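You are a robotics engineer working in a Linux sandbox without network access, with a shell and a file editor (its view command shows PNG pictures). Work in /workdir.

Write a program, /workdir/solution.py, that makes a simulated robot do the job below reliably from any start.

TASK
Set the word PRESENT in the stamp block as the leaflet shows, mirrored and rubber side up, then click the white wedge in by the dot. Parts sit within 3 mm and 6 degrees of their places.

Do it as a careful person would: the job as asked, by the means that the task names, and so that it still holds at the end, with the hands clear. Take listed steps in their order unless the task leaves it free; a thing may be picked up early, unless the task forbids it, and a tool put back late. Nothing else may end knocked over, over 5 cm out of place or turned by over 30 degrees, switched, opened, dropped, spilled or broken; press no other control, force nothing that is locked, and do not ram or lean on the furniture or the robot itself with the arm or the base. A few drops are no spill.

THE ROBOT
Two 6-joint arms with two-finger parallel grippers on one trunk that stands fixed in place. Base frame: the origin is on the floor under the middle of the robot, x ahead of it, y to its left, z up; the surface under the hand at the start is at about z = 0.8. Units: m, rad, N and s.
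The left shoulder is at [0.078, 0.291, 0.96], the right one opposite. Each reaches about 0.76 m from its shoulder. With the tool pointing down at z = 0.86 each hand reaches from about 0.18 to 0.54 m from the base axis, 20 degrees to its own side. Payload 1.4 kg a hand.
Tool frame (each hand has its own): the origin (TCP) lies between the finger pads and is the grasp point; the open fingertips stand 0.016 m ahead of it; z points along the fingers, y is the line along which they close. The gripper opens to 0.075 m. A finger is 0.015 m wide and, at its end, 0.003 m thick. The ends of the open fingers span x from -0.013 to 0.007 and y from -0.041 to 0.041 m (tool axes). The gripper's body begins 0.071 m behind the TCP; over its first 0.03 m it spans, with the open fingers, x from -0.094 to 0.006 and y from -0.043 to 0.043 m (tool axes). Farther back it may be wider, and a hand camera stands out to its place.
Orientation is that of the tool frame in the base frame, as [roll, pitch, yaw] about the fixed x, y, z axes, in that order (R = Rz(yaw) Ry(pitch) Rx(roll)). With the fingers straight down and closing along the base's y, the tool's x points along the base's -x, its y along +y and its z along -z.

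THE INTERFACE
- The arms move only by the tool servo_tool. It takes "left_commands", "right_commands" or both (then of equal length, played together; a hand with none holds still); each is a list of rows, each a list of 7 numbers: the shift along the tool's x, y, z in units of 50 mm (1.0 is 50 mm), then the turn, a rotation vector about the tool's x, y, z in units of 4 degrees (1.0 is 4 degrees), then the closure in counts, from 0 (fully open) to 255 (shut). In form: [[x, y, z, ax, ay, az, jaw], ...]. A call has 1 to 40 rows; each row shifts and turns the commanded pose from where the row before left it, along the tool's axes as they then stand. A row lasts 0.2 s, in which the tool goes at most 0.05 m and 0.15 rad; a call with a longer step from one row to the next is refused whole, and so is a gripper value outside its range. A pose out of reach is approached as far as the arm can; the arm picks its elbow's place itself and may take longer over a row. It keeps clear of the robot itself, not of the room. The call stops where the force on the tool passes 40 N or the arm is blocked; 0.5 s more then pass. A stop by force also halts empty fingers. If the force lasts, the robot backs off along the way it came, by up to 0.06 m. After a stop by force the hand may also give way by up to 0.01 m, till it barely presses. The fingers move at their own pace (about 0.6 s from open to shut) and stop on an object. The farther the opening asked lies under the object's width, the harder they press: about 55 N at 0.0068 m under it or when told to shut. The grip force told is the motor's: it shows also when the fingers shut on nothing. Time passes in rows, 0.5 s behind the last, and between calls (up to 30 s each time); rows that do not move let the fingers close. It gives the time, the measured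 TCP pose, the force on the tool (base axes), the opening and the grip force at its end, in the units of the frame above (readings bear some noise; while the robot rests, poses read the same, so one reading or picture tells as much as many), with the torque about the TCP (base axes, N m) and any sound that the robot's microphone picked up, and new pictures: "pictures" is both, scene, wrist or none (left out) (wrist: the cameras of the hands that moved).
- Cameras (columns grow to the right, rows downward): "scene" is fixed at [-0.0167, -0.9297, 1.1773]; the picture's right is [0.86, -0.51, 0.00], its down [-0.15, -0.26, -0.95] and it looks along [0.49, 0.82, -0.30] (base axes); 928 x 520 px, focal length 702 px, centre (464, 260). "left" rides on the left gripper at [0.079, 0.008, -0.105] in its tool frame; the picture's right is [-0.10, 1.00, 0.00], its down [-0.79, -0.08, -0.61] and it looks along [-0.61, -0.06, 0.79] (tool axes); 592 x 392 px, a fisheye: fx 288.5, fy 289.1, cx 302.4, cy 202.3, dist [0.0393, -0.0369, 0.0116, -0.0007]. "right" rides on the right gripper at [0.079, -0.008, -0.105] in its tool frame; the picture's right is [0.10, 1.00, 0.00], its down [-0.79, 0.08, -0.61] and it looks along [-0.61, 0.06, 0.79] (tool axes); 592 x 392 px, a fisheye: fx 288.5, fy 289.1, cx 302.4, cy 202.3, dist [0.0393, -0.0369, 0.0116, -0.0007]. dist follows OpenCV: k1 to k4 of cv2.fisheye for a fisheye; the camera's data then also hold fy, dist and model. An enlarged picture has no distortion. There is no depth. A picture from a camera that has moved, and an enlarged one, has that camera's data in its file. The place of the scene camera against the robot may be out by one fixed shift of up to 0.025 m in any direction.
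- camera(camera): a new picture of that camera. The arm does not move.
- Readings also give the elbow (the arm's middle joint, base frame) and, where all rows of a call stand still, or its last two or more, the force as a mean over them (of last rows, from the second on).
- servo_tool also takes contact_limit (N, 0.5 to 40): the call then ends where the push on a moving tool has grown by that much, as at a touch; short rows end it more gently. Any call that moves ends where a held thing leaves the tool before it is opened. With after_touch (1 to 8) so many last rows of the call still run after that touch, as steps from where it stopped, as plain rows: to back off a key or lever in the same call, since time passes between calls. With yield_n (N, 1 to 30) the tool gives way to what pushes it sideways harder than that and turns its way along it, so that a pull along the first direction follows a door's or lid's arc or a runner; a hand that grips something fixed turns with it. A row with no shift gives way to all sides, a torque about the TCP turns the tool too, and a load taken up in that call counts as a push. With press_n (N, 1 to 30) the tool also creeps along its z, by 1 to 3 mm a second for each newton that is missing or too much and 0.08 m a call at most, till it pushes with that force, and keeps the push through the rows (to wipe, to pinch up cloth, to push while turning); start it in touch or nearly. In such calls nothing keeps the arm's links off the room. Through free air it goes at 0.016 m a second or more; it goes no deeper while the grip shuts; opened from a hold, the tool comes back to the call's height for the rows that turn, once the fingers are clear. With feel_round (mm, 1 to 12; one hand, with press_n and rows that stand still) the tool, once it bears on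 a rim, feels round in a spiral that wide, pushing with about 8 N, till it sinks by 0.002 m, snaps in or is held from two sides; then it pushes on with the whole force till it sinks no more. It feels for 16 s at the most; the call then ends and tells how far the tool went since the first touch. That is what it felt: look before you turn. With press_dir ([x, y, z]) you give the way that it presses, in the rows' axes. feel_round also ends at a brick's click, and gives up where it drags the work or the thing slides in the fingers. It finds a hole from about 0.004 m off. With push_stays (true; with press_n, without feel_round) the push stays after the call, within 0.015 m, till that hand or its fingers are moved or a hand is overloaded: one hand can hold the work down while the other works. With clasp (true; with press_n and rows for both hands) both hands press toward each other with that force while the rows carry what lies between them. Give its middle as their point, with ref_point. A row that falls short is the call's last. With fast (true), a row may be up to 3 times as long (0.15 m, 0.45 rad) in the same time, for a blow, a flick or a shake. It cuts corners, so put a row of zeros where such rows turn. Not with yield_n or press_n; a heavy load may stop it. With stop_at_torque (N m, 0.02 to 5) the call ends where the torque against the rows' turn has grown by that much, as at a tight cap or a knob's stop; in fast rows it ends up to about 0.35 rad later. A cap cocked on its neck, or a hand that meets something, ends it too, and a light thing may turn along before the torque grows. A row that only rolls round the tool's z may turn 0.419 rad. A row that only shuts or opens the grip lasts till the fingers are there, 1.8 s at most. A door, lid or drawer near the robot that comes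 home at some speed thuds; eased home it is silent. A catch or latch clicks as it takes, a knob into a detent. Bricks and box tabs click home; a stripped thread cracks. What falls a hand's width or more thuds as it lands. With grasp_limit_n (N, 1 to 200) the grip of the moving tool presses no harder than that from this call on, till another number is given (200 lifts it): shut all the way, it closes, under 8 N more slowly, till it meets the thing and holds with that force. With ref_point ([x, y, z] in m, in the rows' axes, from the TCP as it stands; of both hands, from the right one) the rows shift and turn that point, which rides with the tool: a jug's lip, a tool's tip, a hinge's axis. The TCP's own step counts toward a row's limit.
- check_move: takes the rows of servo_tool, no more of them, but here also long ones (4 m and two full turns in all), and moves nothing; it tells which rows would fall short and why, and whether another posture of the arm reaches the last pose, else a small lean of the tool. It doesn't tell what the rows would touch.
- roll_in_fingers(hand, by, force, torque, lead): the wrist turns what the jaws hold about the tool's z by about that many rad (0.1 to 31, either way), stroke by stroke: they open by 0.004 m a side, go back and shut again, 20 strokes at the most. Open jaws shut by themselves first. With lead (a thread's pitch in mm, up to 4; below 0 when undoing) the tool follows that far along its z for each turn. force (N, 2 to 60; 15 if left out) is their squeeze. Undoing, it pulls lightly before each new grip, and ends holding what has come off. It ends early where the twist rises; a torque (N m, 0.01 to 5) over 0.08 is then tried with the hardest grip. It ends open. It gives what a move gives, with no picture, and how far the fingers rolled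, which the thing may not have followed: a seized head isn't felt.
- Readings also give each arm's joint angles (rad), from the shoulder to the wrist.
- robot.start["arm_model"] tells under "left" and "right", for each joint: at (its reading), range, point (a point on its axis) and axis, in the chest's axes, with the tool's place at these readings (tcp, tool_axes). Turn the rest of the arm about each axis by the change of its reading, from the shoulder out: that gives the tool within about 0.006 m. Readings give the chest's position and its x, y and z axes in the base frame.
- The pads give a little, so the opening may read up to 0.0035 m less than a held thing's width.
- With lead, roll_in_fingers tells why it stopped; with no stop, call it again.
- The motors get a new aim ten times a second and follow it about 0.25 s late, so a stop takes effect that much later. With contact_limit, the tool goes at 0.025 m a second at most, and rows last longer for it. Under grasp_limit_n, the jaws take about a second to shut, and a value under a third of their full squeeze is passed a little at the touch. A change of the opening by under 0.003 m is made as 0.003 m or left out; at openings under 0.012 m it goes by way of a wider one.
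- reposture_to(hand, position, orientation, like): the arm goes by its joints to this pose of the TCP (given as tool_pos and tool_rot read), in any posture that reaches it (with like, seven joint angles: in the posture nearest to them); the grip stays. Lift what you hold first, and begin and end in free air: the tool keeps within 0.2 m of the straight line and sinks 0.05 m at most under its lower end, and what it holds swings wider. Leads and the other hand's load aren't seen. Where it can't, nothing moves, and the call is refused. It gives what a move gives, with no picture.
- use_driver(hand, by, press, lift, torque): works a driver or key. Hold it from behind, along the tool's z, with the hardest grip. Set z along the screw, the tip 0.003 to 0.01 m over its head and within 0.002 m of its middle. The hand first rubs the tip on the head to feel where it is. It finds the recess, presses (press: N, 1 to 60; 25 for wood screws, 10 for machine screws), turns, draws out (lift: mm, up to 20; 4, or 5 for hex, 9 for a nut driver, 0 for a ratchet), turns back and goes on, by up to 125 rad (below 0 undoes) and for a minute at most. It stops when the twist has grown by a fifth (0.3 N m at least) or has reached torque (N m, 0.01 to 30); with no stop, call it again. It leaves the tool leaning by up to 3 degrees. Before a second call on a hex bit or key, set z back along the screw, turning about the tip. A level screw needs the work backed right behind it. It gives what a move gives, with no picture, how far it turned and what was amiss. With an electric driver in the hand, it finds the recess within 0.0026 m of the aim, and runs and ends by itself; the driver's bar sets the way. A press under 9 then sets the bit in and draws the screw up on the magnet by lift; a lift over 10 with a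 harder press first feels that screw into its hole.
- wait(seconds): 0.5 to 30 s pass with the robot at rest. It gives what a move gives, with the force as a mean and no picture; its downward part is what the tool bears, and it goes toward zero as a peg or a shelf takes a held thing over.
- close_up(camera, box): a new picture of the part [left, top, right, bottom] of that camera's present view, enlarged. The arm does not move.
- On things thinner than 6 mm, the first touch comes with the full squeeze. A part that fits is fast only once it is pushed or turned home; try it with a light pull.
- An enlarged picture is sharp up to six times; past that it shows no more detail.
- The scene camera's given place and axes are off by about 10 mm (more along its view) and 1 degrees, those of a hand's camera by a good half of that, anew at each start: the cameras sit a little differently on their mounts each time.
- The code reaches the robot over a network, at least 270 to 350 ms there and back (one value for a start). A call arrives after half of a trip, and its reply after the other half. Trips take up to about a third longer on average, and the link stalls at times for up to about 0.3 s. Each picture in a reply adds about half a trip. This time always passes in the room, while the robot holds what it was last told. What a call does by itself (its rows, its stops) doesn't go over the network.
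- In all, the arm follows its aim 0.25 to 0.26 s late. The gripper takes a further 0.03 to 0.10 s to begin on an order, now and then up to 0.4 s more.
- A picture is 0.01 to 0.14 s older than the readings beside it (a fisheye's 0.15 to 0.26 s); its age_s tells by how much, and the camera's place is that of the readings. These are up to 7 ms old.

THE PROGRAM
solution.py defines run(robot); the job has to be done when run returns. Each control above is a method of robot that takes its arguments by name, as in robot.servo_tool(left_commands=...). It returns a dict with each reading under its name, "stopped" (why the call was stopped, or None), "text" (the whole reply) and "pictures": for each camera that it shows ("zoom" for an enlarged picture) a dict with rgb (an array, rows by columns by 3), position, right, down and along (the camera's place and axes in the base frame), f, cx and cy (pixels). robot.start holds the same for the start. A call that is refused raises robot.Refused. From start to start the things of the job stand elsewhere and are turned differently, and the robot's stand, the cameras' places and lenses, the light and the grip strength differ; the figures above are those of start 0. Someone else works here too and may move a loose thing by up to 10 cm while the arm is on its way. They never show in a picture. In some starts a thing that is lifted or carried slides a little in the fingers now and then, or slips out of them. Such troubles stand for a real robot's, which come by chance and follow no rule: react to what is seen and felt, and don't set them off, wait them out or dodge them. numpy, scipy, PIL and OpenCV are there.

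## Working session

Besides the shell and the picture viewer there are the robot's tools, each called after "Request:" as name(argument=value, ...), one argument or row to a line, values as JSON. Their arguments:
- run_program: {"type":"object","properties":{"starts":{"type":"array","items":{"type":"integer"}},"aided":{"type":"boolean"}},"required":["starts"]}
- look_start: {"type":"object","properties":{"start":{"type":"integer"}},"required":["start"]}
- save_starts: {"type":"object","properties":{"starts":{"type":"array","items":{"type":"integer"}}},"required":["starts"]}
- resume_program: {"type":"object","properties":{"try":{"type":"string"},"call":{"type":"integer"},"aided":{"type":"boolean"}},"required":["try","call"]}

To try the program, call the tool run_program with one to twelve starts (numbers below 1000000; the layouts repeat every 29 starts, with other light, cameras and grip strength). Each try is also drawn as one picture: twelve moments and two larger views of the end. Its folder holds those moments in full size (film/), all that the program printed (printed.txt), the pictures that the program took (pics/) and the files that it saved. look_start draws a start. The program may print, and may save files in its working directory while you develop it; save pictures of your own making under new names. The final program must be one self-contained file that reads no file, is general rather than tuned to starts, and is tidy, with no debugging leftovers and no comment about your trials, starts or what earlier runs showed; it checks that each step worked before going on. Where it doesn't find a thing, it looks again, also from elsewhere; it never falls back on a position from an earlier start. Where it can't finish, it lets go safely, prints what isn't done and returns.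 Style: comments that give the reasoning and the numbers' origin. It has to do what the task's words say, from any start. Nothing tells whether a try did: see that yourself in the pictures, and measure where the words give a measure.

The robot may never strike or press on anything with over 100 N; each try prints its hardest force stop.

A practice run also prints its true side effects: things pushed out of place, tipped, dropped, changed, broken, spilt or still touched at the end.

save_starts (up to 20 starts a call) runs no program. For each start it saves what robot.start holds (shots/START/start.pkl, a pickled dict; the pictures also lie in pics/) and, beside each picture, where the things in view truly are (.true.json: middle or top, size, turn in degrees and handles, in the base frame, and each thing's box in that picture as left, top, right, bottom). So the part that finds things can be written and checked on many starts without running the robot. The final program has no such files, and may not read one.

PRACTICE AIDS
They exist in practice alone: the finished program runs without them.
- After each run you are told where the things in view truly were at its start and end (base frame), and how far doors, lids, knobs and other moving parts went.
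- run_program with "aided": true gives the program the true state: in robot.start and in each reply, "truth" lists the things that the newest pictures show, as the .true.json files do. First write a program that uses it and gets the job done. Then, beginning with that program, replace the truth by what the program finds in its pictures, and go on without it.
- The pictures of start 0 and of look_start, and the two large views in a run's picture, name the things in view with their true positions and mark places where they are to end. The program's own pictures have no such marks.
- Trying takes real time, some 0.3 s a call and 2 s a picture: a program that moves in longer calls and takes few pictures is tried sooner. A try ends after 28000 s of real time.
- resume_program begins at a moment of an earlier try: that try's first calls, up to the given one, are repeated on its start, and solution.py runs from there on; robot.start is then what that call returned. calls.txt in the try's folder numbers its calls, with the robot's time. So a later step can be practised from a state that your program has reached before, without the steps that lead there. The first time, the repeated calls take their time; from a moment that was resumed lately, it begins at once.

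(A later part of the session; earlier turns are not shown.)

```bash
cd /workdir && cat src/0_head.py src/1_arm.py src/2_things.py
```

```text
"""Set PRESENT in the stamp block, mirrored and rubber side up, and click the wedge in.

The arms' readings are off by millimetres and degrees, so all fine work is judged in the hand
cameras. Each picture is fitted to the block and its board, which tells where that hand truly is.
Parts are found by colour and outline. A part that lies on its side, or that no hand can bring to
the slot the right way round, is first set down elsewhere on the board and taken anew.

Unless a comment says otherwise, places are in metres in the block's frame: origin in the middle
of its top, x away from the robot, y along the slot away from the dot, z up. A pose is a 4 x 4
matrix, and most helpers also take stacks of them.
"""
from functools import cached_property
from itertools import product

import cv2
import numpy as np
from scipy import sparse
from scipy.spatial import ConvexHull
from scipy.spatial.transform import Rotation

rad = np.radians
norm = np.linalg.norm
UP = np.array([0.0, 0.0, 1.0])


# ---------------------------------------------------------------------------------------------
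# Geometry
# ---------------------------------------------------------------------------------------------

def rot(axis, angle):
    """Rotation about the x, y or z axis (0, 1, 2)."""
    angle = np.asarray(angle, float)
    i, j = (axis + 1) % 3, (axis + 2) % 3
    R = np.zeros(angle.shape + (3, 3))
    R[..., axis, axis] = 1
    R[..., i, i] = R[..., j, j] = np.cos(angle)
    R[..., j, i], R[..., i, j] = np.sin(angle), -np.sin(angle)
    return R


def pose(R=np.eye(3), p=(0, 0, 0)):
    R, p = np.asarray(R, float), np.asarray(p, float)
    T = np.zeros(np.broadcast_shapes(R.shape[:-2], p.shape[:-1]) + (4, 4))
    T[..., :3, :3], T[..., :3, 3], T[..., 3, 3] = R, p, 1
    return T


def inv(T):
    R = np.swapaxes(T[..., :3, :3], -1, -2)
    return pose(R, -(R @ T[..., :3, 3:])[..., 0])


def apply(T, points):
    return np.asarray(points) @ np.swapaxes(T[..., :3, :3], -1, -2) + T[..., None, :3, 3]


def twist(v):
    """The pose of a shift and a rotation vector, given as six numbers."""
    v = np.array(v, float)
    return pose(Rotation.from_rotvec(v[..., 3:]).as_matrix(), v[..., :3])


def untwist(T):
    return np.concatenate([T[..., :3, 3], Rotation.from_matrix(T[..., :3, :3]).as_rotvec()], -1)


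def unit(v):
    return v / (norm(v, axis=-1, keepdims=True) + 1e-12)


def ramp(value, low, high):
    """0 at low, 1 at high."""
    return np.clip((value - low) / (high - low), 0, 1)


def grid(xs, ys, zs):
    return np.stack(np.meshgrid(xs, ys, zs, indexing="ij"), -1).reshape(-1, 3).astype(float)


def rectangle(half_x, half_y, z, x=0.0):
    """Corners of a level rectangle, anticlockwise from above."""
    return np.array([[x + a * half_x, b * half_y, z] for a, b in ((-1, -1), (1, -1), (1, 1), (-1, 1))])


def segment(a, b, step):
    """Evenly spaced points on an edge, each with the edge's direction: rows of six numbers."""
    a, b = np.asarray(a, float), np.asarray(b, float)
    n = max(1, round(norm(b - a) / step))
    return np.hstack([a + (np.arange(n)[:, None] + 0.5) / n * (b - a), np.tile(unit(b - a), (n, 1))])


def outline(corners, step):
    return np.vstack([segment(a, b, step) for a, b in zip(corners, np.roll(corners, -1, 0))])


def solid(corners):
    """The planes (outward normal, offset) that bound the convex hull of the corners."""
    planes = ConvexHull(corners).equations
    return planes[np.unique(planes.round(5) + 0.0, axis=0, return_index=True)[1]]


def hidden(eye, points, solids, skin=-2e-4):
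    """Which points the solids, thickened by skin, hide from the eye (or each from its own eye)."""
    result = np.zeros(len(points), bool)
    for planes in solids:
        a = eye @ planes[:, :3].T + planes[:, 3] - skin
        b = points @ planes[:, :3].T + planes[:, 3] - skin
        t = a / np.where(np.abs(a - b) < 1e-12, -1e-12, a - b)
        result |= np.where(a > b, t, 0).max(1) < np.where(a > b, 1, t).min(1).clip(None, 1)
    return result


def carried(T, solids):
    return [planes @ inv(T) for planes in solids]
# ---------------------------------------------------------------------------------------------
# The arm's kinematics (base frame), from robot.start["arm_model"]
# ---------------------------------------------------------------------------------------------

SIDES = {"left": 1, "right": -1}
# Joints: base, shoulder, elbow, wrist pitch, wrist yaw, roll. The elbow is kept 0.4 rad short of
# straight, where small shifts of the tool would need large turns.
JOINT_LOW = np.array([-2.583, -1.536, 0.4, -1.536, -1.536, -2.059])
JOINT_HIGH = np.array([2.583, 2.059, 3.054, 1.536, 1.536, 2.059])
SHOULDER, UPPER_ARM, FOREARM, WRIST = 0.02, 0.264, (0.245, 0.06), 0.074
FLANGE_TO_TCP = np.array([0.0439, 0, 0.1663])
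FORWARD = rot(1, np.pi / 2)
DOWN = rot(1, np.pi)


def arm_base(side):
    return np.array([0.06, 0.3 * SIDES[side], 0.96])


def links(side, q):
    """The poses behind each of the six joints, and last that of the tool."""
    q = np.asarray(q, float)
    steps = [pose(rot(2, q[..., 0]), arm_base(side)),
             pose(rot(1, q[..., 1]), (SHOULDER, 0, 0)),
             pose(rot(1, q[..., 2] - np.pi / 2), (0, 0, UPPER_ARM)),
             pose(rot(1, q[..., 3]), (FOREARM[0], 0, FOREARM[1])),
             pose(rot(2, q[..., 4]), (WRIST, 0, 0)),
             pose(FORWARD @ rot(2, q[..., 5])),
             pose(p=FLANGE_TO_TCP)]
    chain = steps[:1]
    for step in steps[1:]:
        chain.append(chain[-1] @ step)
    return chain


def fk(side, q):
    return links(side, q)[-1]


def ik(side, T):
    """Joint angles for a tool pose, elbow up. Out of reach, the elbow lies beyond its range."""
    R = T[..., :3, :3]
    wrist = T[..., :3, 3] - R @ FLANGE_TO_TCP - arm_base(side)
    base = np.arctan2(wrist[..., 1], wrist[..., 0])
    along = (rot(2, -base) @ R)[..., 2]
    yaw = np.arcsin(np.clip(along[..., 1], -1, 1))
    pitch = np.arctan2(-along[..., 2], along[..., 0])
    out = np.hypot(wrist[..., 0], wrist[..., 1]) - SHOULDER - WRIST * np.cos(pitch)
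    high = wrist[..., 2] + WRIST * np.sin(pitch)
    span = np.hypot(out, high)
    cosine = (UPPER_ARM ** 2 + span ** 2 - np.hypot(*FOREARM) ** 2) / (2 * UPPER_ARM * span)
    upper = np.arctan2(high, out) + np.arccos(np.clip(cosine, -1, 1))
    fore = (np.arctan2(FOREARM[1], FOREARM[0])
            - np.arctan2(high - UPPER_ARM * np.sin(upper), out - UPPER_ARM * np.cos(upper)))
    rest = np.swapaxes(rot(2, base) @ rot(1, pitch) @ rot(2, yaw) @ FORWARD, -1, -2) @ R
    return np.stack([base, np.pi / 2 - upper, np.where(np.abs(cosine) < 1, fore + upper, 0),
                     pitch - fore, yaw, np.arctan2(rest[..., 1, 0], rest[..., 0, 0])], -1)


def joint_room(q):
    """How far the tightest joint is from its limit."""
    return np.minimum(q - JOINT_LOW, JOINT_HIGH - q).min(-1)


def attitude(yaw, tilt):
    """Fingers down, turned by yaw and leaning by tilt toward the camera's side (degrees)."""
    return rot(2, rad(yaw)) @ rot(1, -rad(tilt)) @ DOWN


def nominal_mount(side):
    """The hand camera in the tool frame, as the robot's description gives it."""
    s = SIDES[side]
    right, along = np.array([-0.0976 * s, 0.9952, 0]), np.array([-0.6092, -0.0597 * s, 0.7908])
    R = Rotation.from_matrix(np.c_[right, np.cross(along, right), along]).as_matrix()
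    return pose(R, (0.0792, 0.0078 * s, -0.1047))
# ---------------------------------------------------------------------------------------------
# The things, as measured in close-ups
# ---------------------------------------------------------------------------------------------

BLOCK_X, BLOCK_Y = 0.025, 0.0875                  # half sizes
SLOT_X, SLOT_Y, SLOT_Z = 0.0116, 0.0686, -0.009   # half sizes, and the floor
BOARD_MID, BOARD_X, BOARD_Y, BOARD_Z = -0.03, 0.105, 0.23, -0.024
TABLE_Z = -0.033
DOT_Y, DOT_RADIUS = -0.078, 0.0052
CLEAT_X, CLEAT_Y, CLEAT_Z = 0.033, 0.096, -0.016  # the cleats round the block's corners
PART_Y = 0.011                                    # every part is 22 mm across the slot

# Colour as hue (degrees) and saturation in the plane of View.chroma.
COLOURS = {"orange": (62, 1.36), "blue": (250, 0.82), "red": (31, 1.17), "green": (137, 0.74),
           "yellow": (80, 1.42), "teal": (202, 0.69), "pink": (11, 0.69), "purple": (316, 0.51)}
BOARD_CHROMA = np.array([0.095, 0.247])

# The rubber letters seen from above, hence mirrored: loops of x, y in tenths of a millimetre.
GLYPHS = {
    "T": ["-67,85 67,85 67,55 17,55 17,-85 -17,-85 -17,55 -67,55"],
    "N": ["-84,85 -48,85 -48,-25 54,85 84,85 84,-85 48,-85 48,25 -54,-85 -84,-85"],
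    "E": ["-56,85 59,85 59,-85 -59,-85 -59,-55 18,-55 18,-15 -54,-15 -54,15 18,15 18,55 -56,55"],
    "S": ["-9,86 -32,80 -46,71 -46,34 -21,50 -6,55 12,51 17,41 10,29 -26,7 -45,-10 -54,-38 -48,-59 "
          "-34,-75 -18,-83 4,-86 30,-80 52,-66 52,-24 31,-43 8,-54 -10,-51 -17,-38 -10,-25 28,-1 "
          "45,14 54,40 50,58 34,76 16,83"],
    "R": ["72,85 4,85 -13,78 -26,67 -35,51 -36,26 -31,11 -14,-6 -74,-85 -30,-85 6,-34 20,-21 36,-19 "
          "36,-85 72,-85", "36,53 36,16 20,16 6,22 1,34 5,46 18,53"],
    "P": ["62,85 -8,85 -27,82 -43,75 -55,63 -63,45 -62,17 -54,2 -41,-9 -22,-15 24,-18 24,-85 62,-85",
          "22,52 22,16 -7,16 -17,20 -23,33 -18,47 -4,52"],
    "L": ["14,85 47,85 47,-85 -48,-85 -48,-53 14,-53"],
    "A": ["-10,85 10,85 78,-85 46,-85 27,-41 -27,-41 -46,-85 -78,-85", "0,32 13,-6 -13,-6"],
}

# The leaflet's order, from the slot's far end to the dot: letter, colour, width.
WORD = [("T", "orange", 0.018), ("N", "blue", 0.021), ("E", "red", 0.016), ("S", "green", 0.015),
        ("E", "red", 0.016), ("R", "yellow", 0.019), ("P", "teal", 0.017), ("wedge", None, 0.014)]
SPARES = [("L", "pink", 0.014), ("A", "purple", 0.020)]


def ground(points):
    """Height of the table, the board, the cleats or the block under the points."""
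    x, y = np.abs(points[..., 0]), np.abs(points[..., 1])
    z = np.where((np.abs(points[..., 0] - BOARD_MID) < BOARD_X) & (y < BOARD_Y), BOARD_Z, TABLE_Z)
    z = np.where((x < CLEAT_X) & (y < CLEAT_Y) & (y > SLOT_Y) & (x > 0.008), CLEAT_Z, z)
    z = np.where((x < BLOCK_X) & (y < BLOCK_Y), 0.0, z)
    # The slot counts as a little larger, or a part seen slightly off in it would be put on its rim.
    return np.where((x < SLOT_X + 0.0012) & (y < SLOT_Y + 0.002), SLOT_Z, z)


class Fixture:
    """The edges of the block and its board, against which every picture is placed."""

    def __init__(self):
        turn = np.arange(16) * np.pi / 8
        dot = np.c_[DOT_RADIUS * np.cos(turn), DOT_Y + DOT_RADIUS * np.sin(turn), np.full(16, 0.0008)]
        groups = {"rim": outline(rectangle(BLOCK_X, BLOCK_Y, 0), 0.003),
                  "foot": outline(rectangle(BLOCK_X, BLOCK_Y, BOARD_Z + 0.001), 0.004),
                  "slot": outline(rectangle(SLOT_X, SLOT_Y, 0), 0.003),
                  "floor": outline(rectangle(SLOT_X, SLOT_Y, SLOT_Z), 0.005),
                  "dot": outline(dot, 0.01),
                  "board": outline(rectangle(BOARD_X, BOARD_Y, BOARD_Z, BOARD_MID), 0.008),
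                  "board foot": outline(rectangle(BOARD_X, BOARD_Y, TABLE_Z + 0.0018, BOARD_MID), 0.012)}
        self.edges = np.vstack(list(groups.values()))
        self.names = np.concatenate([[name] * len(edges) for name, edges in groups.items()])
        self.short = np.abs(self.edges[:, 3]) > 0.5             # those across the slot
        self.solids = [solid(grid((BOARD_MID - BOARD_X, BOARD_MID + BOARD_X), (-BOARD_Y, BOARD_Y),
                                  (TABLE_Z, BOARD_Z)))]
        for s in (1, -1):
            self.solids += [solid(grid((s * SLOT_X, s * BLOCK_X), (-BLOCK_Y, BLOCK_Y), (BOARD_Z, 0))),
                            solid(grid((-BLOCK_X, BLOCK_X), (s * SLOT_Y, s * BLOCK_Y), (BOARD_Z, 0)))]
            self.solids += [solid(grid((s * 0.008, s * CLEAT_X), (t * SLOT_Y, t * CLEAT_Y), (BOARD_Z, CLEAT_Z)))
                            for t in (1, -1)]


FIXTURE = Fixture()
BODY, OUTSIDE, PLATE, RUBBER = range(4)           # what a spot of a picture may show
CORNER, PLATE_FOOT, LETTER_FOOT, LETTER_TOP = range(4)             # kinds of edges
BODY_TOP, PLATE_TOP = 0.0088, 0.0105              # of a stamp, from its middle


class Part:
    """A stamp or the wedge. Its frame: x along its width, y up the letter, z to the rubber side."""

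    def __init__(self, name, colour, width):
        self.name, self.colour = name, colour
        self.pose = None                          # where it was last seen; None once it is lifted
        self.lost = True                          # it is neither there nor in a hand
        self.detail = 0                           # pixels to the millimetre in the picture that gave the pose
        self.seated = False
        self.tried = []                           # hands and tool orientations that failed to take it
        self.symmetric = name in ("N", "wedge")   # alike after a half turn about z
        a, b = width / 2, PART_Y
        if colour:    # a body with a chamfered foot, then a pale plate, then the rubber letter
            c, top, taper, inset = 0.012, BODY_TOP, 0.0012, 0.0012
        else:         # the wedge tapers on all sides toward its foot
            c, top, taper, inset = 0.010, 0.010, 0.004, 0.0025
        self.half = np.array([a, b, c])
        rings = [rectangle(a - inset, b - inset, -c), rectangle(a, b, taper - c), rectangle(a, b, top)]
        plate = [rectangle(a - 0.001, b - 0.001, z) for z in (BODY_TOP, PLATE_TOP)] * bool(colour)
        self.pieces = [solid(np.vstack(piece)) for piece in (rings, plate) if piece]
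        self.solid = solid(np.vstack(rings + plate))
        loops = [np.array([pair.split(",") for pair in loop.split()], np.float32) * 1e-4
                 for loop in GLYPHS.get(name, [])]

        # Points on its edges, each with its kind and the normals of the two faces that meet there.
        edges = [outline(ring, 0.002) for ring in rings]
        edges += [segment(p, q, 0.002) for low, high in zip(rings, rings[1:]) for p, q in zip(low, high)]
        edges, body = np.vstack(edges), self.pieces[0]
        self.skin = np.vstack([edges[:, :3], rectangle(a * 0.6, b * 0.7, c)])
        groups = [(edges, CORNER, body[np.argsort(-(edges[:, :3] @ body[:, :3].T + body[:, 3]))[:, :2], :3])]
        raised = [(ring, PLATE_FOOT) for ring in plate[:1]]
        for k, loop in enumerate(loops):          # anticlockwise, but a hole clockwise
            loop = loop if (cv2.contourArea(loop * 1e3, True) > 0) == (k == 0) else loop[::-1]
            raised += [(np.c_[loop, np.full(len(loop), z)], kind) for z, kind in ((PLATE_TOP, LETTER_FOOT), (c, LETTER_TOP))]
        for ring, kind in raised:
            edges = outline(ring, 0.002)
            groups.append((edges, kind, np.stack(np.broadcast_arrays(np.cross(edges[:, 3:], UP), UP), 1)))
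        self.edges = np.vstack([edges for edges, _, _ in groups])
        self.kinds = np.concatenate([[kind] * len(edges) for edges, kind, _ in groups])
        self.faces = np.vstack([faces for _, _, faces in groups])

        # Spots on its faces: place, normal and what they show.
        spread = np.linspace(-0.75, 0.75, 4)
        heights = (top + taper - c) / 2 + spread * (top - taper + c) / 2
        spots = [(grid(spread * (a - inset), spread * (b - inset), [-c]), -UP, BODY)]
        for s in (1, -1):
            spots += [(grid([s * a], spread * b, heights), (s, 0, 0), BODY),
                      (grid(spread * a, [s * b], heights), (0, s, 0), BODY)]
            if colour:
                spots += [(grid([s * (a - 0.001)], spread * b, [0.0098]), (s, 0, 0), PLATE),
                          (grid(spread * a, [s * (b - 0.001)], [0.0098]), (0, s, 0), PLATE)]
        if not colour:
            spots.append((grid(spread * a, spread * b, [top]), UP, BODY))
        if loops:
            points = grid(np.linspace(0.0018 - a, a - 0.0018, 9), np.linspace(0.0018 - b, b - 0.0018, 12), [0])
            inside = np.array([[cv2.pointPolygonTest(loop * 1e3, (x * 1e3, y * 1e3), True) for loop in loops]
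                               for x, y, _ in points])             # in mm
            inside = (inside * ([1] + [-1] * (len(loops) - 1))).min(1)
            spots += [(points[inside > 0.3] + c * UP, UP, RUBBER), (points[inside < -0.5] + 0.011 * UP, UP, PLATE)]
        self.spots = np.vstack([points for points, _, _ in spots])
        self.normals = np.vstack([np.tile(normal, (len(points), 1)) for points, normal, _ in spots])
        self.shows = np.concatenate([[shows] * len(points) for points, _, shows in spots])

    def settled(self, T):
        """The pose raised or lowered until the part rests on what is under it."""
        points = apply(T, self.skin * 0.999)
        T = T.copy()
        T[..., 2, 3] += (ground(points) - points[..., 2]).max(-1)
        return T


def finger_solids(opening):
    """The gripper as far as it shows in its own camera (tool frame)."""
    # Sections of a finger: z, front x, back x, thickness.
    sections = [(0.016, 0.006, -0.006, 0.003), (-0.012, 0.007, -0.027, 0.008), (-0.062, 0.008, -0.07, 0.027)]
    solids = [solid(grid((-0.094, 0.008), (-0.06, 0.06), (-0.1, -0.058)))]
    for s, pair in product((1, -1), zip(sections, sections[1:])):
        solids.append(solid([[x, s * y, z] for z, front, back, thick in pair for x in (front, back)
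                             for y in (opening / 2, opening / 2 + thick)]))
    return solids
```

```bash
cd /workdir && cat src/3_view.py src/4_find.py
```

```text
# ---------------------------------------------------------------------------------------------
# Pictures
# ---------------------------------------------------------------------------------------------

NUDGES = twist(np.eye(6) * 1e-5)


def sample(image, pixels):
    """The image between its pixels, at places given in an array of any shape."""
    flat = np.asarray(pixels, np.float32).reshape(-1, 2)
    sheet = np.resize(flat, (len(flat) // 1024 + 1, 1024, 2))      # remap wants a 2-D table
    values = cv2.remap(image, sheet, None, cv2.INTER_LINEAR, borderMode=cv2.BORDER_REPLICATE)
    channels = image.shape[2:]
    return values.reshape((-1,) + channels)[:len(flat)].reshape(pixels.shape[:-1] + channels)


def blur(image, sigma):
    return cv2.GaussianBlur(image, (0, 0), sigma)


class View:
    """A picture of a hand camera, with the camera's pose and the fingers that stand in it."""

    def __init__(self, picture, camera_pose, fingers):
        self.rgb = picture["rgb"].astype(np.float32)
        self.focal = np.array([picture["f"], picture.get("fy", picture["f"])])
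        self.centre = np.array([picture["cx"], picture["cy"]])
        self.dist = picture["dist"] if picture.get("model") == "fisheye" else None
        self.pose = camera_pose
        self.fingers = fingers                    # solids in the camera's frame
        self.placed = False                       # whether the block and board in it bear that pose out
        self.board_colour = np.array([160.0, 145.0, 118.0])        # until balance() has measured it

    @property
    def eye(self):
        return self.pose[:3, 3]

    @cached_property
    def tone(self):
        """The root of the brightness, in which the grain is about as strong in shade as in light."""
        return np.sqrt(blur(self.rgb, max(0.6, self.focal[0] / 1100)) + 4)

    @cached_property
    def grain(self):
        """The steepness of the tone where the picture shows no edge."""
        return np.median(norm(self.tone[2::3, ::3] - self.tone[:-2:3, ::3], axis=-1)) / 2 + 0.004

    def bend(self, angle):
        """The distance from the picture's centre, in focal lengths, of a ray at this angle."""
        if self.dist is None:
            return np.tan(np.minimum(angle, 1.5))
        return angle * (1 + angle ** 2 * np.polyval(self.dist[::-1], angle ** 2))

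    def pixels(self, points):
        local = (points - self.eye) @ self.pose[:3, :3]
        off_axis = np.hypot(local[..., :1], local[..., 1:2]) + 1e-12
        return local[..., :2] / off_axis * self.bend(np.arctan2(off_axis, local[..., 2:])) * self.focal + self.centre

    def sees(self, points, solids=()):
        """Which points lie in the picture, behind neither the fingers nor the given solids."""
        pixels = self.pixels(points)
        ok = ((pixels > 4) & (pixels < np.array(self.rgb.shape[1::-1]) - 5)).all(-1)
        if self.dist is not None:
            ok &= norm(pixels - self.centre, axis=-1) < 296         # the fisheye's corners are black
        ok &= ~hidden(self.eye, points, carried(self.pose, self.fingers), skin=0.002)
        return ok & ~hidden(self.eye, points, solids)

    def scale(self, point):
        """Pixels to the millimetre at that point."""
        return self.focal[0] / norm(point - self.eye) / 1000

    def balance(self):
        """Measures the board's colour, against which all others are judged."""
        points = grid(np.linspace(-0.13, 0.07, 21), np.linspace(-0.22, 0.22, 45), [BOARD_Z])
        points = points[self.sees(points, FIXTURE.solids)]
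        if len(points) > 20:
            self.board_colour = np.median(sample(self.rgb, self.pixels(points)), 0)

    def chroma(self, rgb):
        """Log ratios red/green and yellow/blue, zero on grey, and log brightness against the board."""
        logs = np.log((rgb + 6) / (self.board_colour + 6))
        return logs @ np.array([[1, 0.5], [-1, 0.5], [0, -1]]) + BOARD_CHROMA, logs.mean(-1)

    def likeness(self, rgb, colour):
        """How far each pixel looks like a part's body, like anything else, like plate, like rubber."""
        chroma, brightness = self.chroma(rgb)
        saturation = norm(chroma, axis=-1)
        if colour is None:
            # The wedge is paler than the board, though its shaded sides take on the board's tint.
            body = np.maximum(ramp(saturation, 0.22, 0.14), ramp(saturation, 0.45, 0.35) * ramp(brightness, -0.15, -0.3))
            body *= ramp(brightness, -1.3, -0.9)
        else:
            hue, full = COLOURS[colour]
            along = chroma @ [np.cos(rad(hue)), np.sin(rad(hue))]
            across = np.abs(chroma @ [-np.sin(rad(hue)), np.cos(rad(hue))])
            body = ramp(along / full, 0.4, 0.65) * ramp(across, 0.26, 0.14)
        dull = ramp(saturation, 0.6, 0.4)
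        return np.stack([body, 1 - body, dull * ramp(brightness, -0.9, -0.4), dull * ramp(brightness, -0.5, -0.9)])

    def edge_normals(self, T, edges):
        """Where the edges of a thing at pose T show, and the picture's direction across them."""
        pixels = self.pixels(apply(T, edges[:, :3]))
        along = unit(self.pixels(apply(T, edges[:, :3] + 1e-4 * edges[:, 3:])) - pixels)
        return pixels, along[:, ::-1] * [1, -1]

    def edge_slopes(self, T, edges, pixels, normals):
        """How those edges move across themselves as the thing shifts and turns in its own frame."""
        return np.einsum("kij,ij->ik", self.pixels(apply(T @ NUDGES, edges[:, :3])) - pixels, normals) * 1e5


def profiles(image, pixels, normals, offsets, length=1.5):
    """The image along each normal, averaged over a short piece of the edge."""
    along = normals[:, ::-1] * [1, -1]
    places = pixels[:, None] + normals[:, None] * offsets[:, None]
    return np.mean([sample(image, places + along[:, None] * t) for t in np.linspace(-length, length, 5)], 0)


def nearest_peak(response, offsets, spread):
    """Place and height of each row's strongest peak, near ones being preferred."""
    rows = np.arange(len(response))
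    before, middle, after = response[:, :-2], response[:, 1:-1], response[:, 2:]
    peaks = np.where((middle >= before) & (middle >= after), middle, 0)
    k = (peaks * np.exp(-0.5 * (offsets[1:-1] / spread) ** 2)).argmax(1)
    a, b, c = before[rows, k], middle[rows, k], after[rows, k]
    between = np.clip(0.5 * (a - c) / np.minimum(a - 2 * b + c, -1e-9), -0.5, 0.5)
    return offsets[k + 1] + between * (offsets[1] - offsets[0]), peaks[rows, k]


def find_edges(view, pixels, normals, reach, length=1.5):
    """The offset (pixels) and steepness (tone to the pixel) of the edge within reach of each place."""
    step = max(0.5, reach / 12)
    offsets = np.arange(-np.ceil(reach / step) - 2, np.ceil(reach / step) + 3) * step
    tones = profiles(view.tone, pixels, normals, offsets, length)
    return nearest_peak(norm(tones[:, 2:] - tones[:, :-2], axis=-1) / (2 * step), offsets[1:-1], 0.7 * reach)


def robust_step(slopes, offsets, weights, scale, prior, pull):
    """Least squares that drop offsets far beyond scale; prior (information) draws the step to pull."""
    step = np.zeros(len(prior))
    for slack in (4, 2, 1, 1, 1):
        w = weights / (1 + ((offsets - slopes @ step) / (scale * slack)) ** 2) ** 2 / scale ** 2
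        information = slopes.T @ (slopes * w[:, None]) + prior
        step = np.linalg.solve(information, slopes.T @ (w * offsets) + prior @ pull)
    return step, information


def firmness(spread, axes=np.eye(3)):
    """The information of a shift and a turn that are known to these spreads along the given axes."""
    both = np.kron(np.eye(2), axes)
    return both @ np.diag(1 / np.asarray(spread) ** 2) @ both.T
# ---------------------------------------------------------------------------------------------
# Finding a part's pose
# ---------------------------------------------------------------------------------------------

P = dict(floor=0.2, outer=0.5, sharp=1.0, crease=0.8, h0=0, n0=8, r=1.0, f2=0.5, s1=0.5, s0=0.2, beside=0.5, len=0.6, c0=1.5, c1=5, t0=0.25, t1=0.6)
import os; P.update(eval("dict(%s)" % os.environ.get("P", "")))
def resting_turns(leaning):
    """Orientations 15 degrees apart: flat on each face and, if leaning, also resting on an edge."""
    tilts = rad(np.arange(0, 360, 15 if leaning else 90))
    turns = np.concatenate([rot(0, tilts), rot(1, tilts), rot(1, np.pi / 2) @ rot(2, tilts)])
    turns = turns[np.unique(turns[:, 2].round(3) + 0.0, axis=0, return_index=True)[1]]
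    return (rot(2, rad(np.arange(0, 360, 15)))[:, None] @ turns).reshape(-1, 3, 3)


def lean(T):
    """The angle by which a part is off resting flat on a face."""
    return np.arccos(np.abs(T[..., 2, :3]).max(-1).clip(0, 1))


def flattened(T, up=UP):
    """The pose turned the shortest way until a face looks straight up."""
    along = up @ T[:3, :3]
    axis = np.abs(along).argmax()
    about = unit(np.cross(T[:3, axis] * np.sign(along[axis]), up))
    turn = Rotation.from_rotvec(about * np.arccos(min(1, abs(along[axis])))).as_matrix()
    return pose(turn @ T[:3, :3], T[:3, 3])


def by_a_step(point, radius):
    """Whether a part within radius (mm) of the point could lean on a step of the ground."""
    span = np.linspace(-1, 1, 5) * (radius + 14) / 1000
    return np.ptp(ground(point + grid(span, span, [0]))) > 0


def facing(part, eyes):
    """For eyes in the part's frame: which edges show, which of them border it, and how squarely
    each spot is seen."""
    turned = np.einsum("...ei,efi->...ef", unit(eyes[..., None, :] - part.edges[:, :3]), part.faces) > 0.05
    one, both = turned[..., 0] != turned[..., 1], turned.all(-1)
    shown = np.select([part.kinds == CORNER, part.kinds == LETTER_TOP], [one | both, one & turned[..., 1]], both)
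    square = np.einsum("...si,si->...s", unit(eyes[..., None, :] - part.spots), part.normals).clip(0)
    return shown, one & (part.kinds == CORNER), square


def feature_maps(view, part, axes, distance, half, solids):
    """A square of the picture, as a camera with these axes would show it at a pixel to the
    millimetre: four maps of likeness, then eight of straight sharp edges, one for each direction."""
    span = (np.arange(6 * half + 3) - 3 * half - 1) / 3000          # worked out three times finer
    points = view.eye + np.stack(np.broadcast_arrays(span, span[:, None], distance), -1) @ axes.T
    pixels = view.pixels(points)
    tone = sample(view.tone, pixels)
    size = (2 * half + 1,) * 2
    maps = [cv2.resize(m, size, interpolation=cv2.INTER_AREA) for m in view.likeness(tone ** 2 - 4, part.colour)]
    dx, dy = (cv2.Sobel(tone, -1, *order, scale=1 / 8) for order in ((1, 0), (0, 1)))
    for angle in np.arange(8) * np.pi / 8:
        c, s = np.cos(angle), np.sin(angle)
        y, x = np.mgrid[-6:7, -6:7]
        line = np.exp(-0.5 * ((x * c + y * s) / 0.6) ** 2 - 0.5 * ((y * c - x * s) / 3) ** 2)
        line = (line / line.sum()).astype(np.float32)
        across = norm(cv2.filter2D(dy * np.float32(c) - dx * np.float32(s), -1, line.T[::-1]), axis=-1)
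        along = cv2.filter2D(norm(dx * np.float32(c) + dy * np.float32(s), axis=-1), -1, line.T[::-1])
        sharp = (across - blur(across, 4)).clip(0)                  # leaves out soft shadows
        maps.append(blur(cv2.dilate(sharp / (sharp + along + 0.02), np.ones((3, 3))), 1.5)[1::3, 1::3])
    maps = np.array(maps, np.float32)
    seen = view.sees(points[1::3, 1::3].reshape(-1, 3), solids).reshape(size)
    return np.where(seen, maps, np.float32([0.5] * 4 + [0.2] * 8)[:, None, None])


def rough_poses(view, part, turns, near, radius, solids=()):
    """Slides the part in each orientation over the picture as a template, within radius (mm) of a
    point. Gives each one's best score and pose; how far off it is, this cannot tell."""
    ahead = unit(near - view.eye)
    right = unit(np.cross(ahead, view.pose[:3, 1]))
    axes, distance = np.c_[right, np.cross(ahead, right), ahead], norm(near - view.eye)
    half = radius + 24                             # no part reaches 24 mm from its middle
    maps = feature_maps(view, part, axes, distance, half, solids)

    def project(points):
        local = points @ np.swapaxes(turns, 1, 2) @ axes
        return local[..., :2] * 1000 * distance / (distance + local[..., 2:])

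    shown, border, square = facing(part, (view.eye - near) @ turns)
    places = project(part.edges[:, :3])
    along = project(part.edges[:, :3] + 1e-4 * part.edges[:, 3:]) - places
    direction = np.round(np.arctan2(along[..., 1], along[..., 0]) * 8 / np.pi).astype(int) % 8
    length = shown * norm(along, axis=-1)
    terms = [(places, 4 + direction, length / length.sum(1, keepdims=True)),
             (project(part.spots), part.shows, square / square.sum(1, keepdims=True) * (1 if part.colour else 0.3))]
    if part.colour:
        terms.append((places + 2 * unit(places), OUTSIDE, 0.6 * border / border.sum(1, keepdims=True)))
    side = 2 * half + 1
    cells = np.hstack([(kind * side + half + at[..., 1].round()) * side + half + at[..., 0].round()
                       for at, kind, _ in terms]).astype(int)
    weights = np.hstack([weight for _, _, weight in terms])
    rows, columns = np.nonzero(weights)
    used, which = np.unique(cells[rows, columns], return_inverse=True)
    templates = sparse.csr_matrix((weights[rows, columns].astype(np.float32), (rows, which)))
    shifts = np.array([s for s in product(range(-radius, radius + 1), repeat=2) if np.hypot(*s) <= radius])
    scores = templates @ maps.ravel()[used[:, None] + shifts @ [1, side]]
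    rays = np.c_[shifts[scores.argmax(1)] / 1000, np.full(len(turns), distance)] @ axes.T
    return scores.max(1), pose(turns, view.eye + rays)


def difference(part, A, B):
    """How far the part's corners lie apart between two poses."""
    corners = grid((-1, 1), (-1, 1), (-1, 1)) * part.half
    twins = [corners, corners * [-1, -1, 1]][:1 + part.symmetric]
    return min(norm(apply(A, corners) - apply(B, twin), axis=-1).max() for twin in twins)


def shown_edges(view, part, T, solids):
    """The indices of the part's edge points that the view shows, and which of them border it."""
    eye = apply(inv(T), [view.eye])[0]
    shown, border, _ = facing(part, eye)
    shown &= ~hidden(eye, part.edges[:, :3], part.pieces)
    shown[shown] = view.sees(apply(T, part.edges[shown, :3]), solids)
    return np.flatnonzero(shown), border[shown]


def match_edges(view, part, T, solids, reach):
    """Looks within reach (mm) of each shown edge point for an edge with the right colours on its
    two sides. Gives the offsets (mm), their slopes, how clear each find is and how much it counts."""
    shown, border = shown_edges(view, part, T, solids)
    edges, kinds, (wall, floor) = part.edges[shown], part.kinds[shown], np.swapaxes(part.faces[shown], 0, 1)
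    scale = view.scale(T[:3, 3])
    pixels, normals = view.edge_normals(T, edges)
    # The normals are to point away from the body's colour, or away from the dark letter.
    inward = np.where((kinds == PLATE_FOOT)[:, None], wall - floor, np.where((kinds == LETTER_FOOT)[:, None], floor - wall, -wall - floor))
    normals *= -np.sign(((view.pixels(apply(T, edges[:, :3] + 1e-4 * inward)) - pixels) * normals).sum(1))[:, None]

    reach, beside = max(1.5, reach * scale), max(1.5, (0.5 if part.colour else P['beside']) * scale)              # pixels
    step = max(0.5, reach / 14)
    side = int(np.ceil(beside / step))
    count = int(np.ceil(reach / step)) + 1
    offsets = np.arange(-count - side, count + side + 1) * step
    tones = profiles(view.tone, pixels, normals, offsets, (0.6 if part.colour else P['len']) * scale)
    slope = norm(np.gradient(tones, step, axis=1), axis=-1)
    steepness = slope[:, side:-side]
    body, light = view.likeness(tones ** 2 - 4, part.colour)[BODY], np.log(tones.mean(-1))
    inner, outer = body[:, :-2 * side], body[:, 2 * side:]
    crease, letter = ((kinds == CORNER) & ~border)[:, None], (kinds >= LETTER_FOOT)[:, None]
    if part.colour:
        right = np.where(crease, inner * outer, inner * (1 - 0.85 * outer))
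        right = np.where(letter, (1 - inner) * ramp(light[:, 2 * side:] - light[:, :-2 * side], 0, 0.12), right)
        worth = np.where(crease[:, 0], 0.4, 1)     # light may fall alike on the two faces of a crease
    else:
        # The white wedge takes on the tints round it, and the paper is white too. But its edges
        # are sharp, which shadows and the marks on the paper are not.
        right = P['floor'] + (1 - P['floor']) * np.where(crease, np.maximum(inner, outer), inner * (1 - P['outer'] * outer))
        steepness = (steepness - P['sharp'] * (slope[:, :-2 * side] + slope[:, 2 * side:]) / 2).clip(0)
        # The crease of a face seen edge-on would only count that face's outline twice.
        sight = unit(apply(inv(T), [view.eye]) - edges[:, :3])
        worth = np.where(crease[:, 0], P['crease'] * ramp(np.minimum((sight * wall).sum(1), (sight * floor).sum(1)), 0.08, 0.25), 1)
    offset, height = nearest_peak(steepness * (0.03 + right), offsets[side:-side], 0.7 * reach)
    at = np.arange(len(offset)), np.round(offset / step).astype(int).clip(-count, count) + count
    clarity = ramp(steepness[at] / view.grain, *((1.5, 5) if part.colour else (P['c0'], P['c1']))) * ramp(right[at], 0.05, 0.5)
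    return offset / scale, view.edge_slopes(T, edges, pixels, normals) / scale, clarity, worth * min(1, scale / 3)


def fit_part(views, part, T, rule, prior, solids, reaches=(2.5, 1.5, 1.0, 0.7)):
    """The pose near T whose edges fit the pictures, drawn by prior to the pose that rule(T) gives."""
    for reach in reaches:
        offsets, slopes, clarity, worth = map(np.concatenate, zip(*(match_edges(view, part, T, solids, reach) for view in views)))
        R, aim = T[:3, :3], rule(T)
        slopes = (slopes.reshape(-1, 2, 3) @ R.T).reshape(-1, 6)
        pull = untwist(pose(aim[:3, :3] @ R.T, aim[:3, 3] - T[:3, 3]))
        step, _ = robust_step(slopes, offsets, 0.3 * clarity * worth, reach / 3, prior, pull)
        T = pose(twist(step)[:3, :3] @ R, T[:3, 3] + step[:3])
    return T


def fit_resting(views, part, T, solids):
    """Refines the pose of a part that lies on the ground, flat or leaning as it is in T."""
    if lean(T) > 0.05:
        T = fit_part(views, part, T, part.settled, firmness((0.01, 0.01, 0.004, 0.2, 0.2, 0.3)), solids)
    if lean(T) <= 0.05:
        T = fit_part(views, part, T, lambda A: part.settled(flattened(A)),
                     firmness((0.01, 0.01, 0.0005, 0.01, 0.01, 0.3)), solids)
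    return T


def agreement(views, part, T, solids):
    """How well the pictures bear a pose out: the shares of its edges and of its colours found."""
    # Sums and weights. The weights start above zero, so a pose that explains more counts for more.
    edge_hits, colour_hits = [(0, 8)] if part.colour else [(P['h0'], P['n0'])], [(0, 4)]
    for view in views:
        scale = view.scale(T[:3, 3])
        worth = min(1, scale / 3)
        offsets, _, clarity, counts = match_edges(view, part, T, solids, 1.0)
        edge_hits.append((clarity * ramp(np.abs(offsets) * min(1, scale / 2), *((0.6, 0.25) if part.colour else (P['t1'], P['t0']))) @ counts, counts.sum()))
        _, border, square = facing(part, apply(inv(T), [view.eye])[0])
        points, shows, weights = apply(T, part.spots), part.shows, square
        if part.colour:
            rim = apply(T, part.edges[border, :3])
            ahead = unit(T[:3, 3] - view.eye)
            outward = rim - T[:3, 3]
            points = np.vstack([points, rim + 0.0015 * unit(outward - np.outer(outward @ ahead, ahead))])
            shows, weights = np.r_[shows, [OUTSIDE] * len(rim)], np.r_[weights, [0.5] * len(rim)]
        weights = weights * view.sees(points, solids) * worth
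        likeness = view.likeness(sample(view.rgb, view.pixels(points)), part.colour)
        likeness = likeness[shows, np.arange(len(points))]
        if not part.colour:                        # its faces are plain
            ring = view.pixels(points)[:, None] + max(1, P['r'] * scale) * rot(2, np.arange(6) * np.pi / 3)[:, :2, 0]
            tones = sample(view.tone, ring)
            likeness = (P['f2'] + (1 - P['f2']) * likeness) * ramp(norm(tones.std(1), axis=-1), P['s1'], P['s0'])
        colour_hits.append((likeness @ weights, weights.sum()))
    return np.array([np.divide(*np.sum(hits, 0)) for hits in (edge_hits, colour_hits)])


def merit(views, part, T, solids):
    """One score for a resting pose. Colour counts only as far as edges bear it out, for paper has
    the wedge's colour all over; and leaning is less likely than lying flat."""
    edges, colours = agreement(views, part, T, solids)
    return (edges + min(colours, edges + 0.25)) / 2 - 0.03 * (lean(T) > 0.1)


def locate(views, part, near, radius, solids):
    """Resting poses near a point that the first picture suggests, refined in all: (score, pose), best first."""
    leaning, eye = by_a_step(near, radius), views[0].eye
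    scores, poses = rough_poses(views[0], part, resting_turns(leaning), near, radius)
    starts, found = [], []
    for T in poses[np.argsort(0.02 * (lean(poses) > 0.1) - scores)[:400]]:
        ray = T[:3, 3] - eye
        for _ in range(3):                         # along the line of sight, onto what it rests on
            T[:3, 3] = eye + ray * (part.settled(T)[2, 3] - eye[2]) / ray[2]
        if all(difference(part, T, other) > 0.005 for other in starts):
            starts.append(T)
            T = fit_resting(views, part, T, solids)
            found.append((merit(views, part, T, solids), T))
            if len(found) == (16 if leaning else 7):
                break
    return sorted(found, key=lambda pair: -pair[0])


def locate_held(view, part, tool, held, solids):
    """How well a held part's edges fit and its pose in the tool frame, given where it was before."""
    def refine(start, spread, reaches):
        T = fit_part([view], part, start, lambda _: start, firmness(spread, tool[:3, :3]), solids, reaches)
        return agreement([view], part, T, solids)[0], inv(tool) @ T

    before = tool @ held
    stayed = refine(before, (0.0005, 0.0005, 0.0005, 0.01, 0.015, 0.01), (1.2, 0.7, 0.7))
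    # Between flat pads it can only slide along them and turn about the line of closing.
    play = 0.02 if np.abs(held[1, :3]).max() > 0.97 else 0.15
    turns = (tool @ pose(rot(1, rad(np.arange(-60, 61, 6)))) @ held)[:, :3, :3]
    scores, poses = rough_poses(view, part, turns, before[:3, 3], 10, solids)
    starts = [before, *poses[np.argsort(-scores)[:4]]]
    if stayed[0] < 0.7:                            # the block's colour can mislead the template
        aside = unit(np.cross(tool[:3, 1], view.eye - before[:3, 3]))
        starts += [pose(turns[k], before[:3, 3] + shift * aside) for k in (6, 8, 10, 12, 14) for shift in (-0.004, 0, 0.004)]
    slid = max((refine(T, (0.003, 0.001, 0.003, play, 0.1, play), (2, 1.5, 1, 0.7, 0.7)) for T in starts),
               key=lambda pair: pair[0])
    # In the shadow over the slot a false pose can gain a few hundredths; a true slip gains far more.
    return slid if slid[0] > stayed[0] + 0.1 else stayed


def locate_near(view, part, T, solids):
    """Score and pose of a part that still lies as in T, but may seem shifted by the arm's error.
    It is not put back on the ground: from a flat angle that would magnify the error."""
    shifted = rough_poses(view, part, T[None, :3, :3], T[:3, 3], 8, solids)[1][0]
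    prior = firmness((0.0015, 0.0015, 0.0015, 0.02, 0.02, 0.08))
    poses = [fit_part([view], part, start, lambda _: start, prior, solids) for start in (T, shifted)]
    return max(((merit([view], part, A, solids), A) for A in poses), key=lambda pair: pair[0])
```

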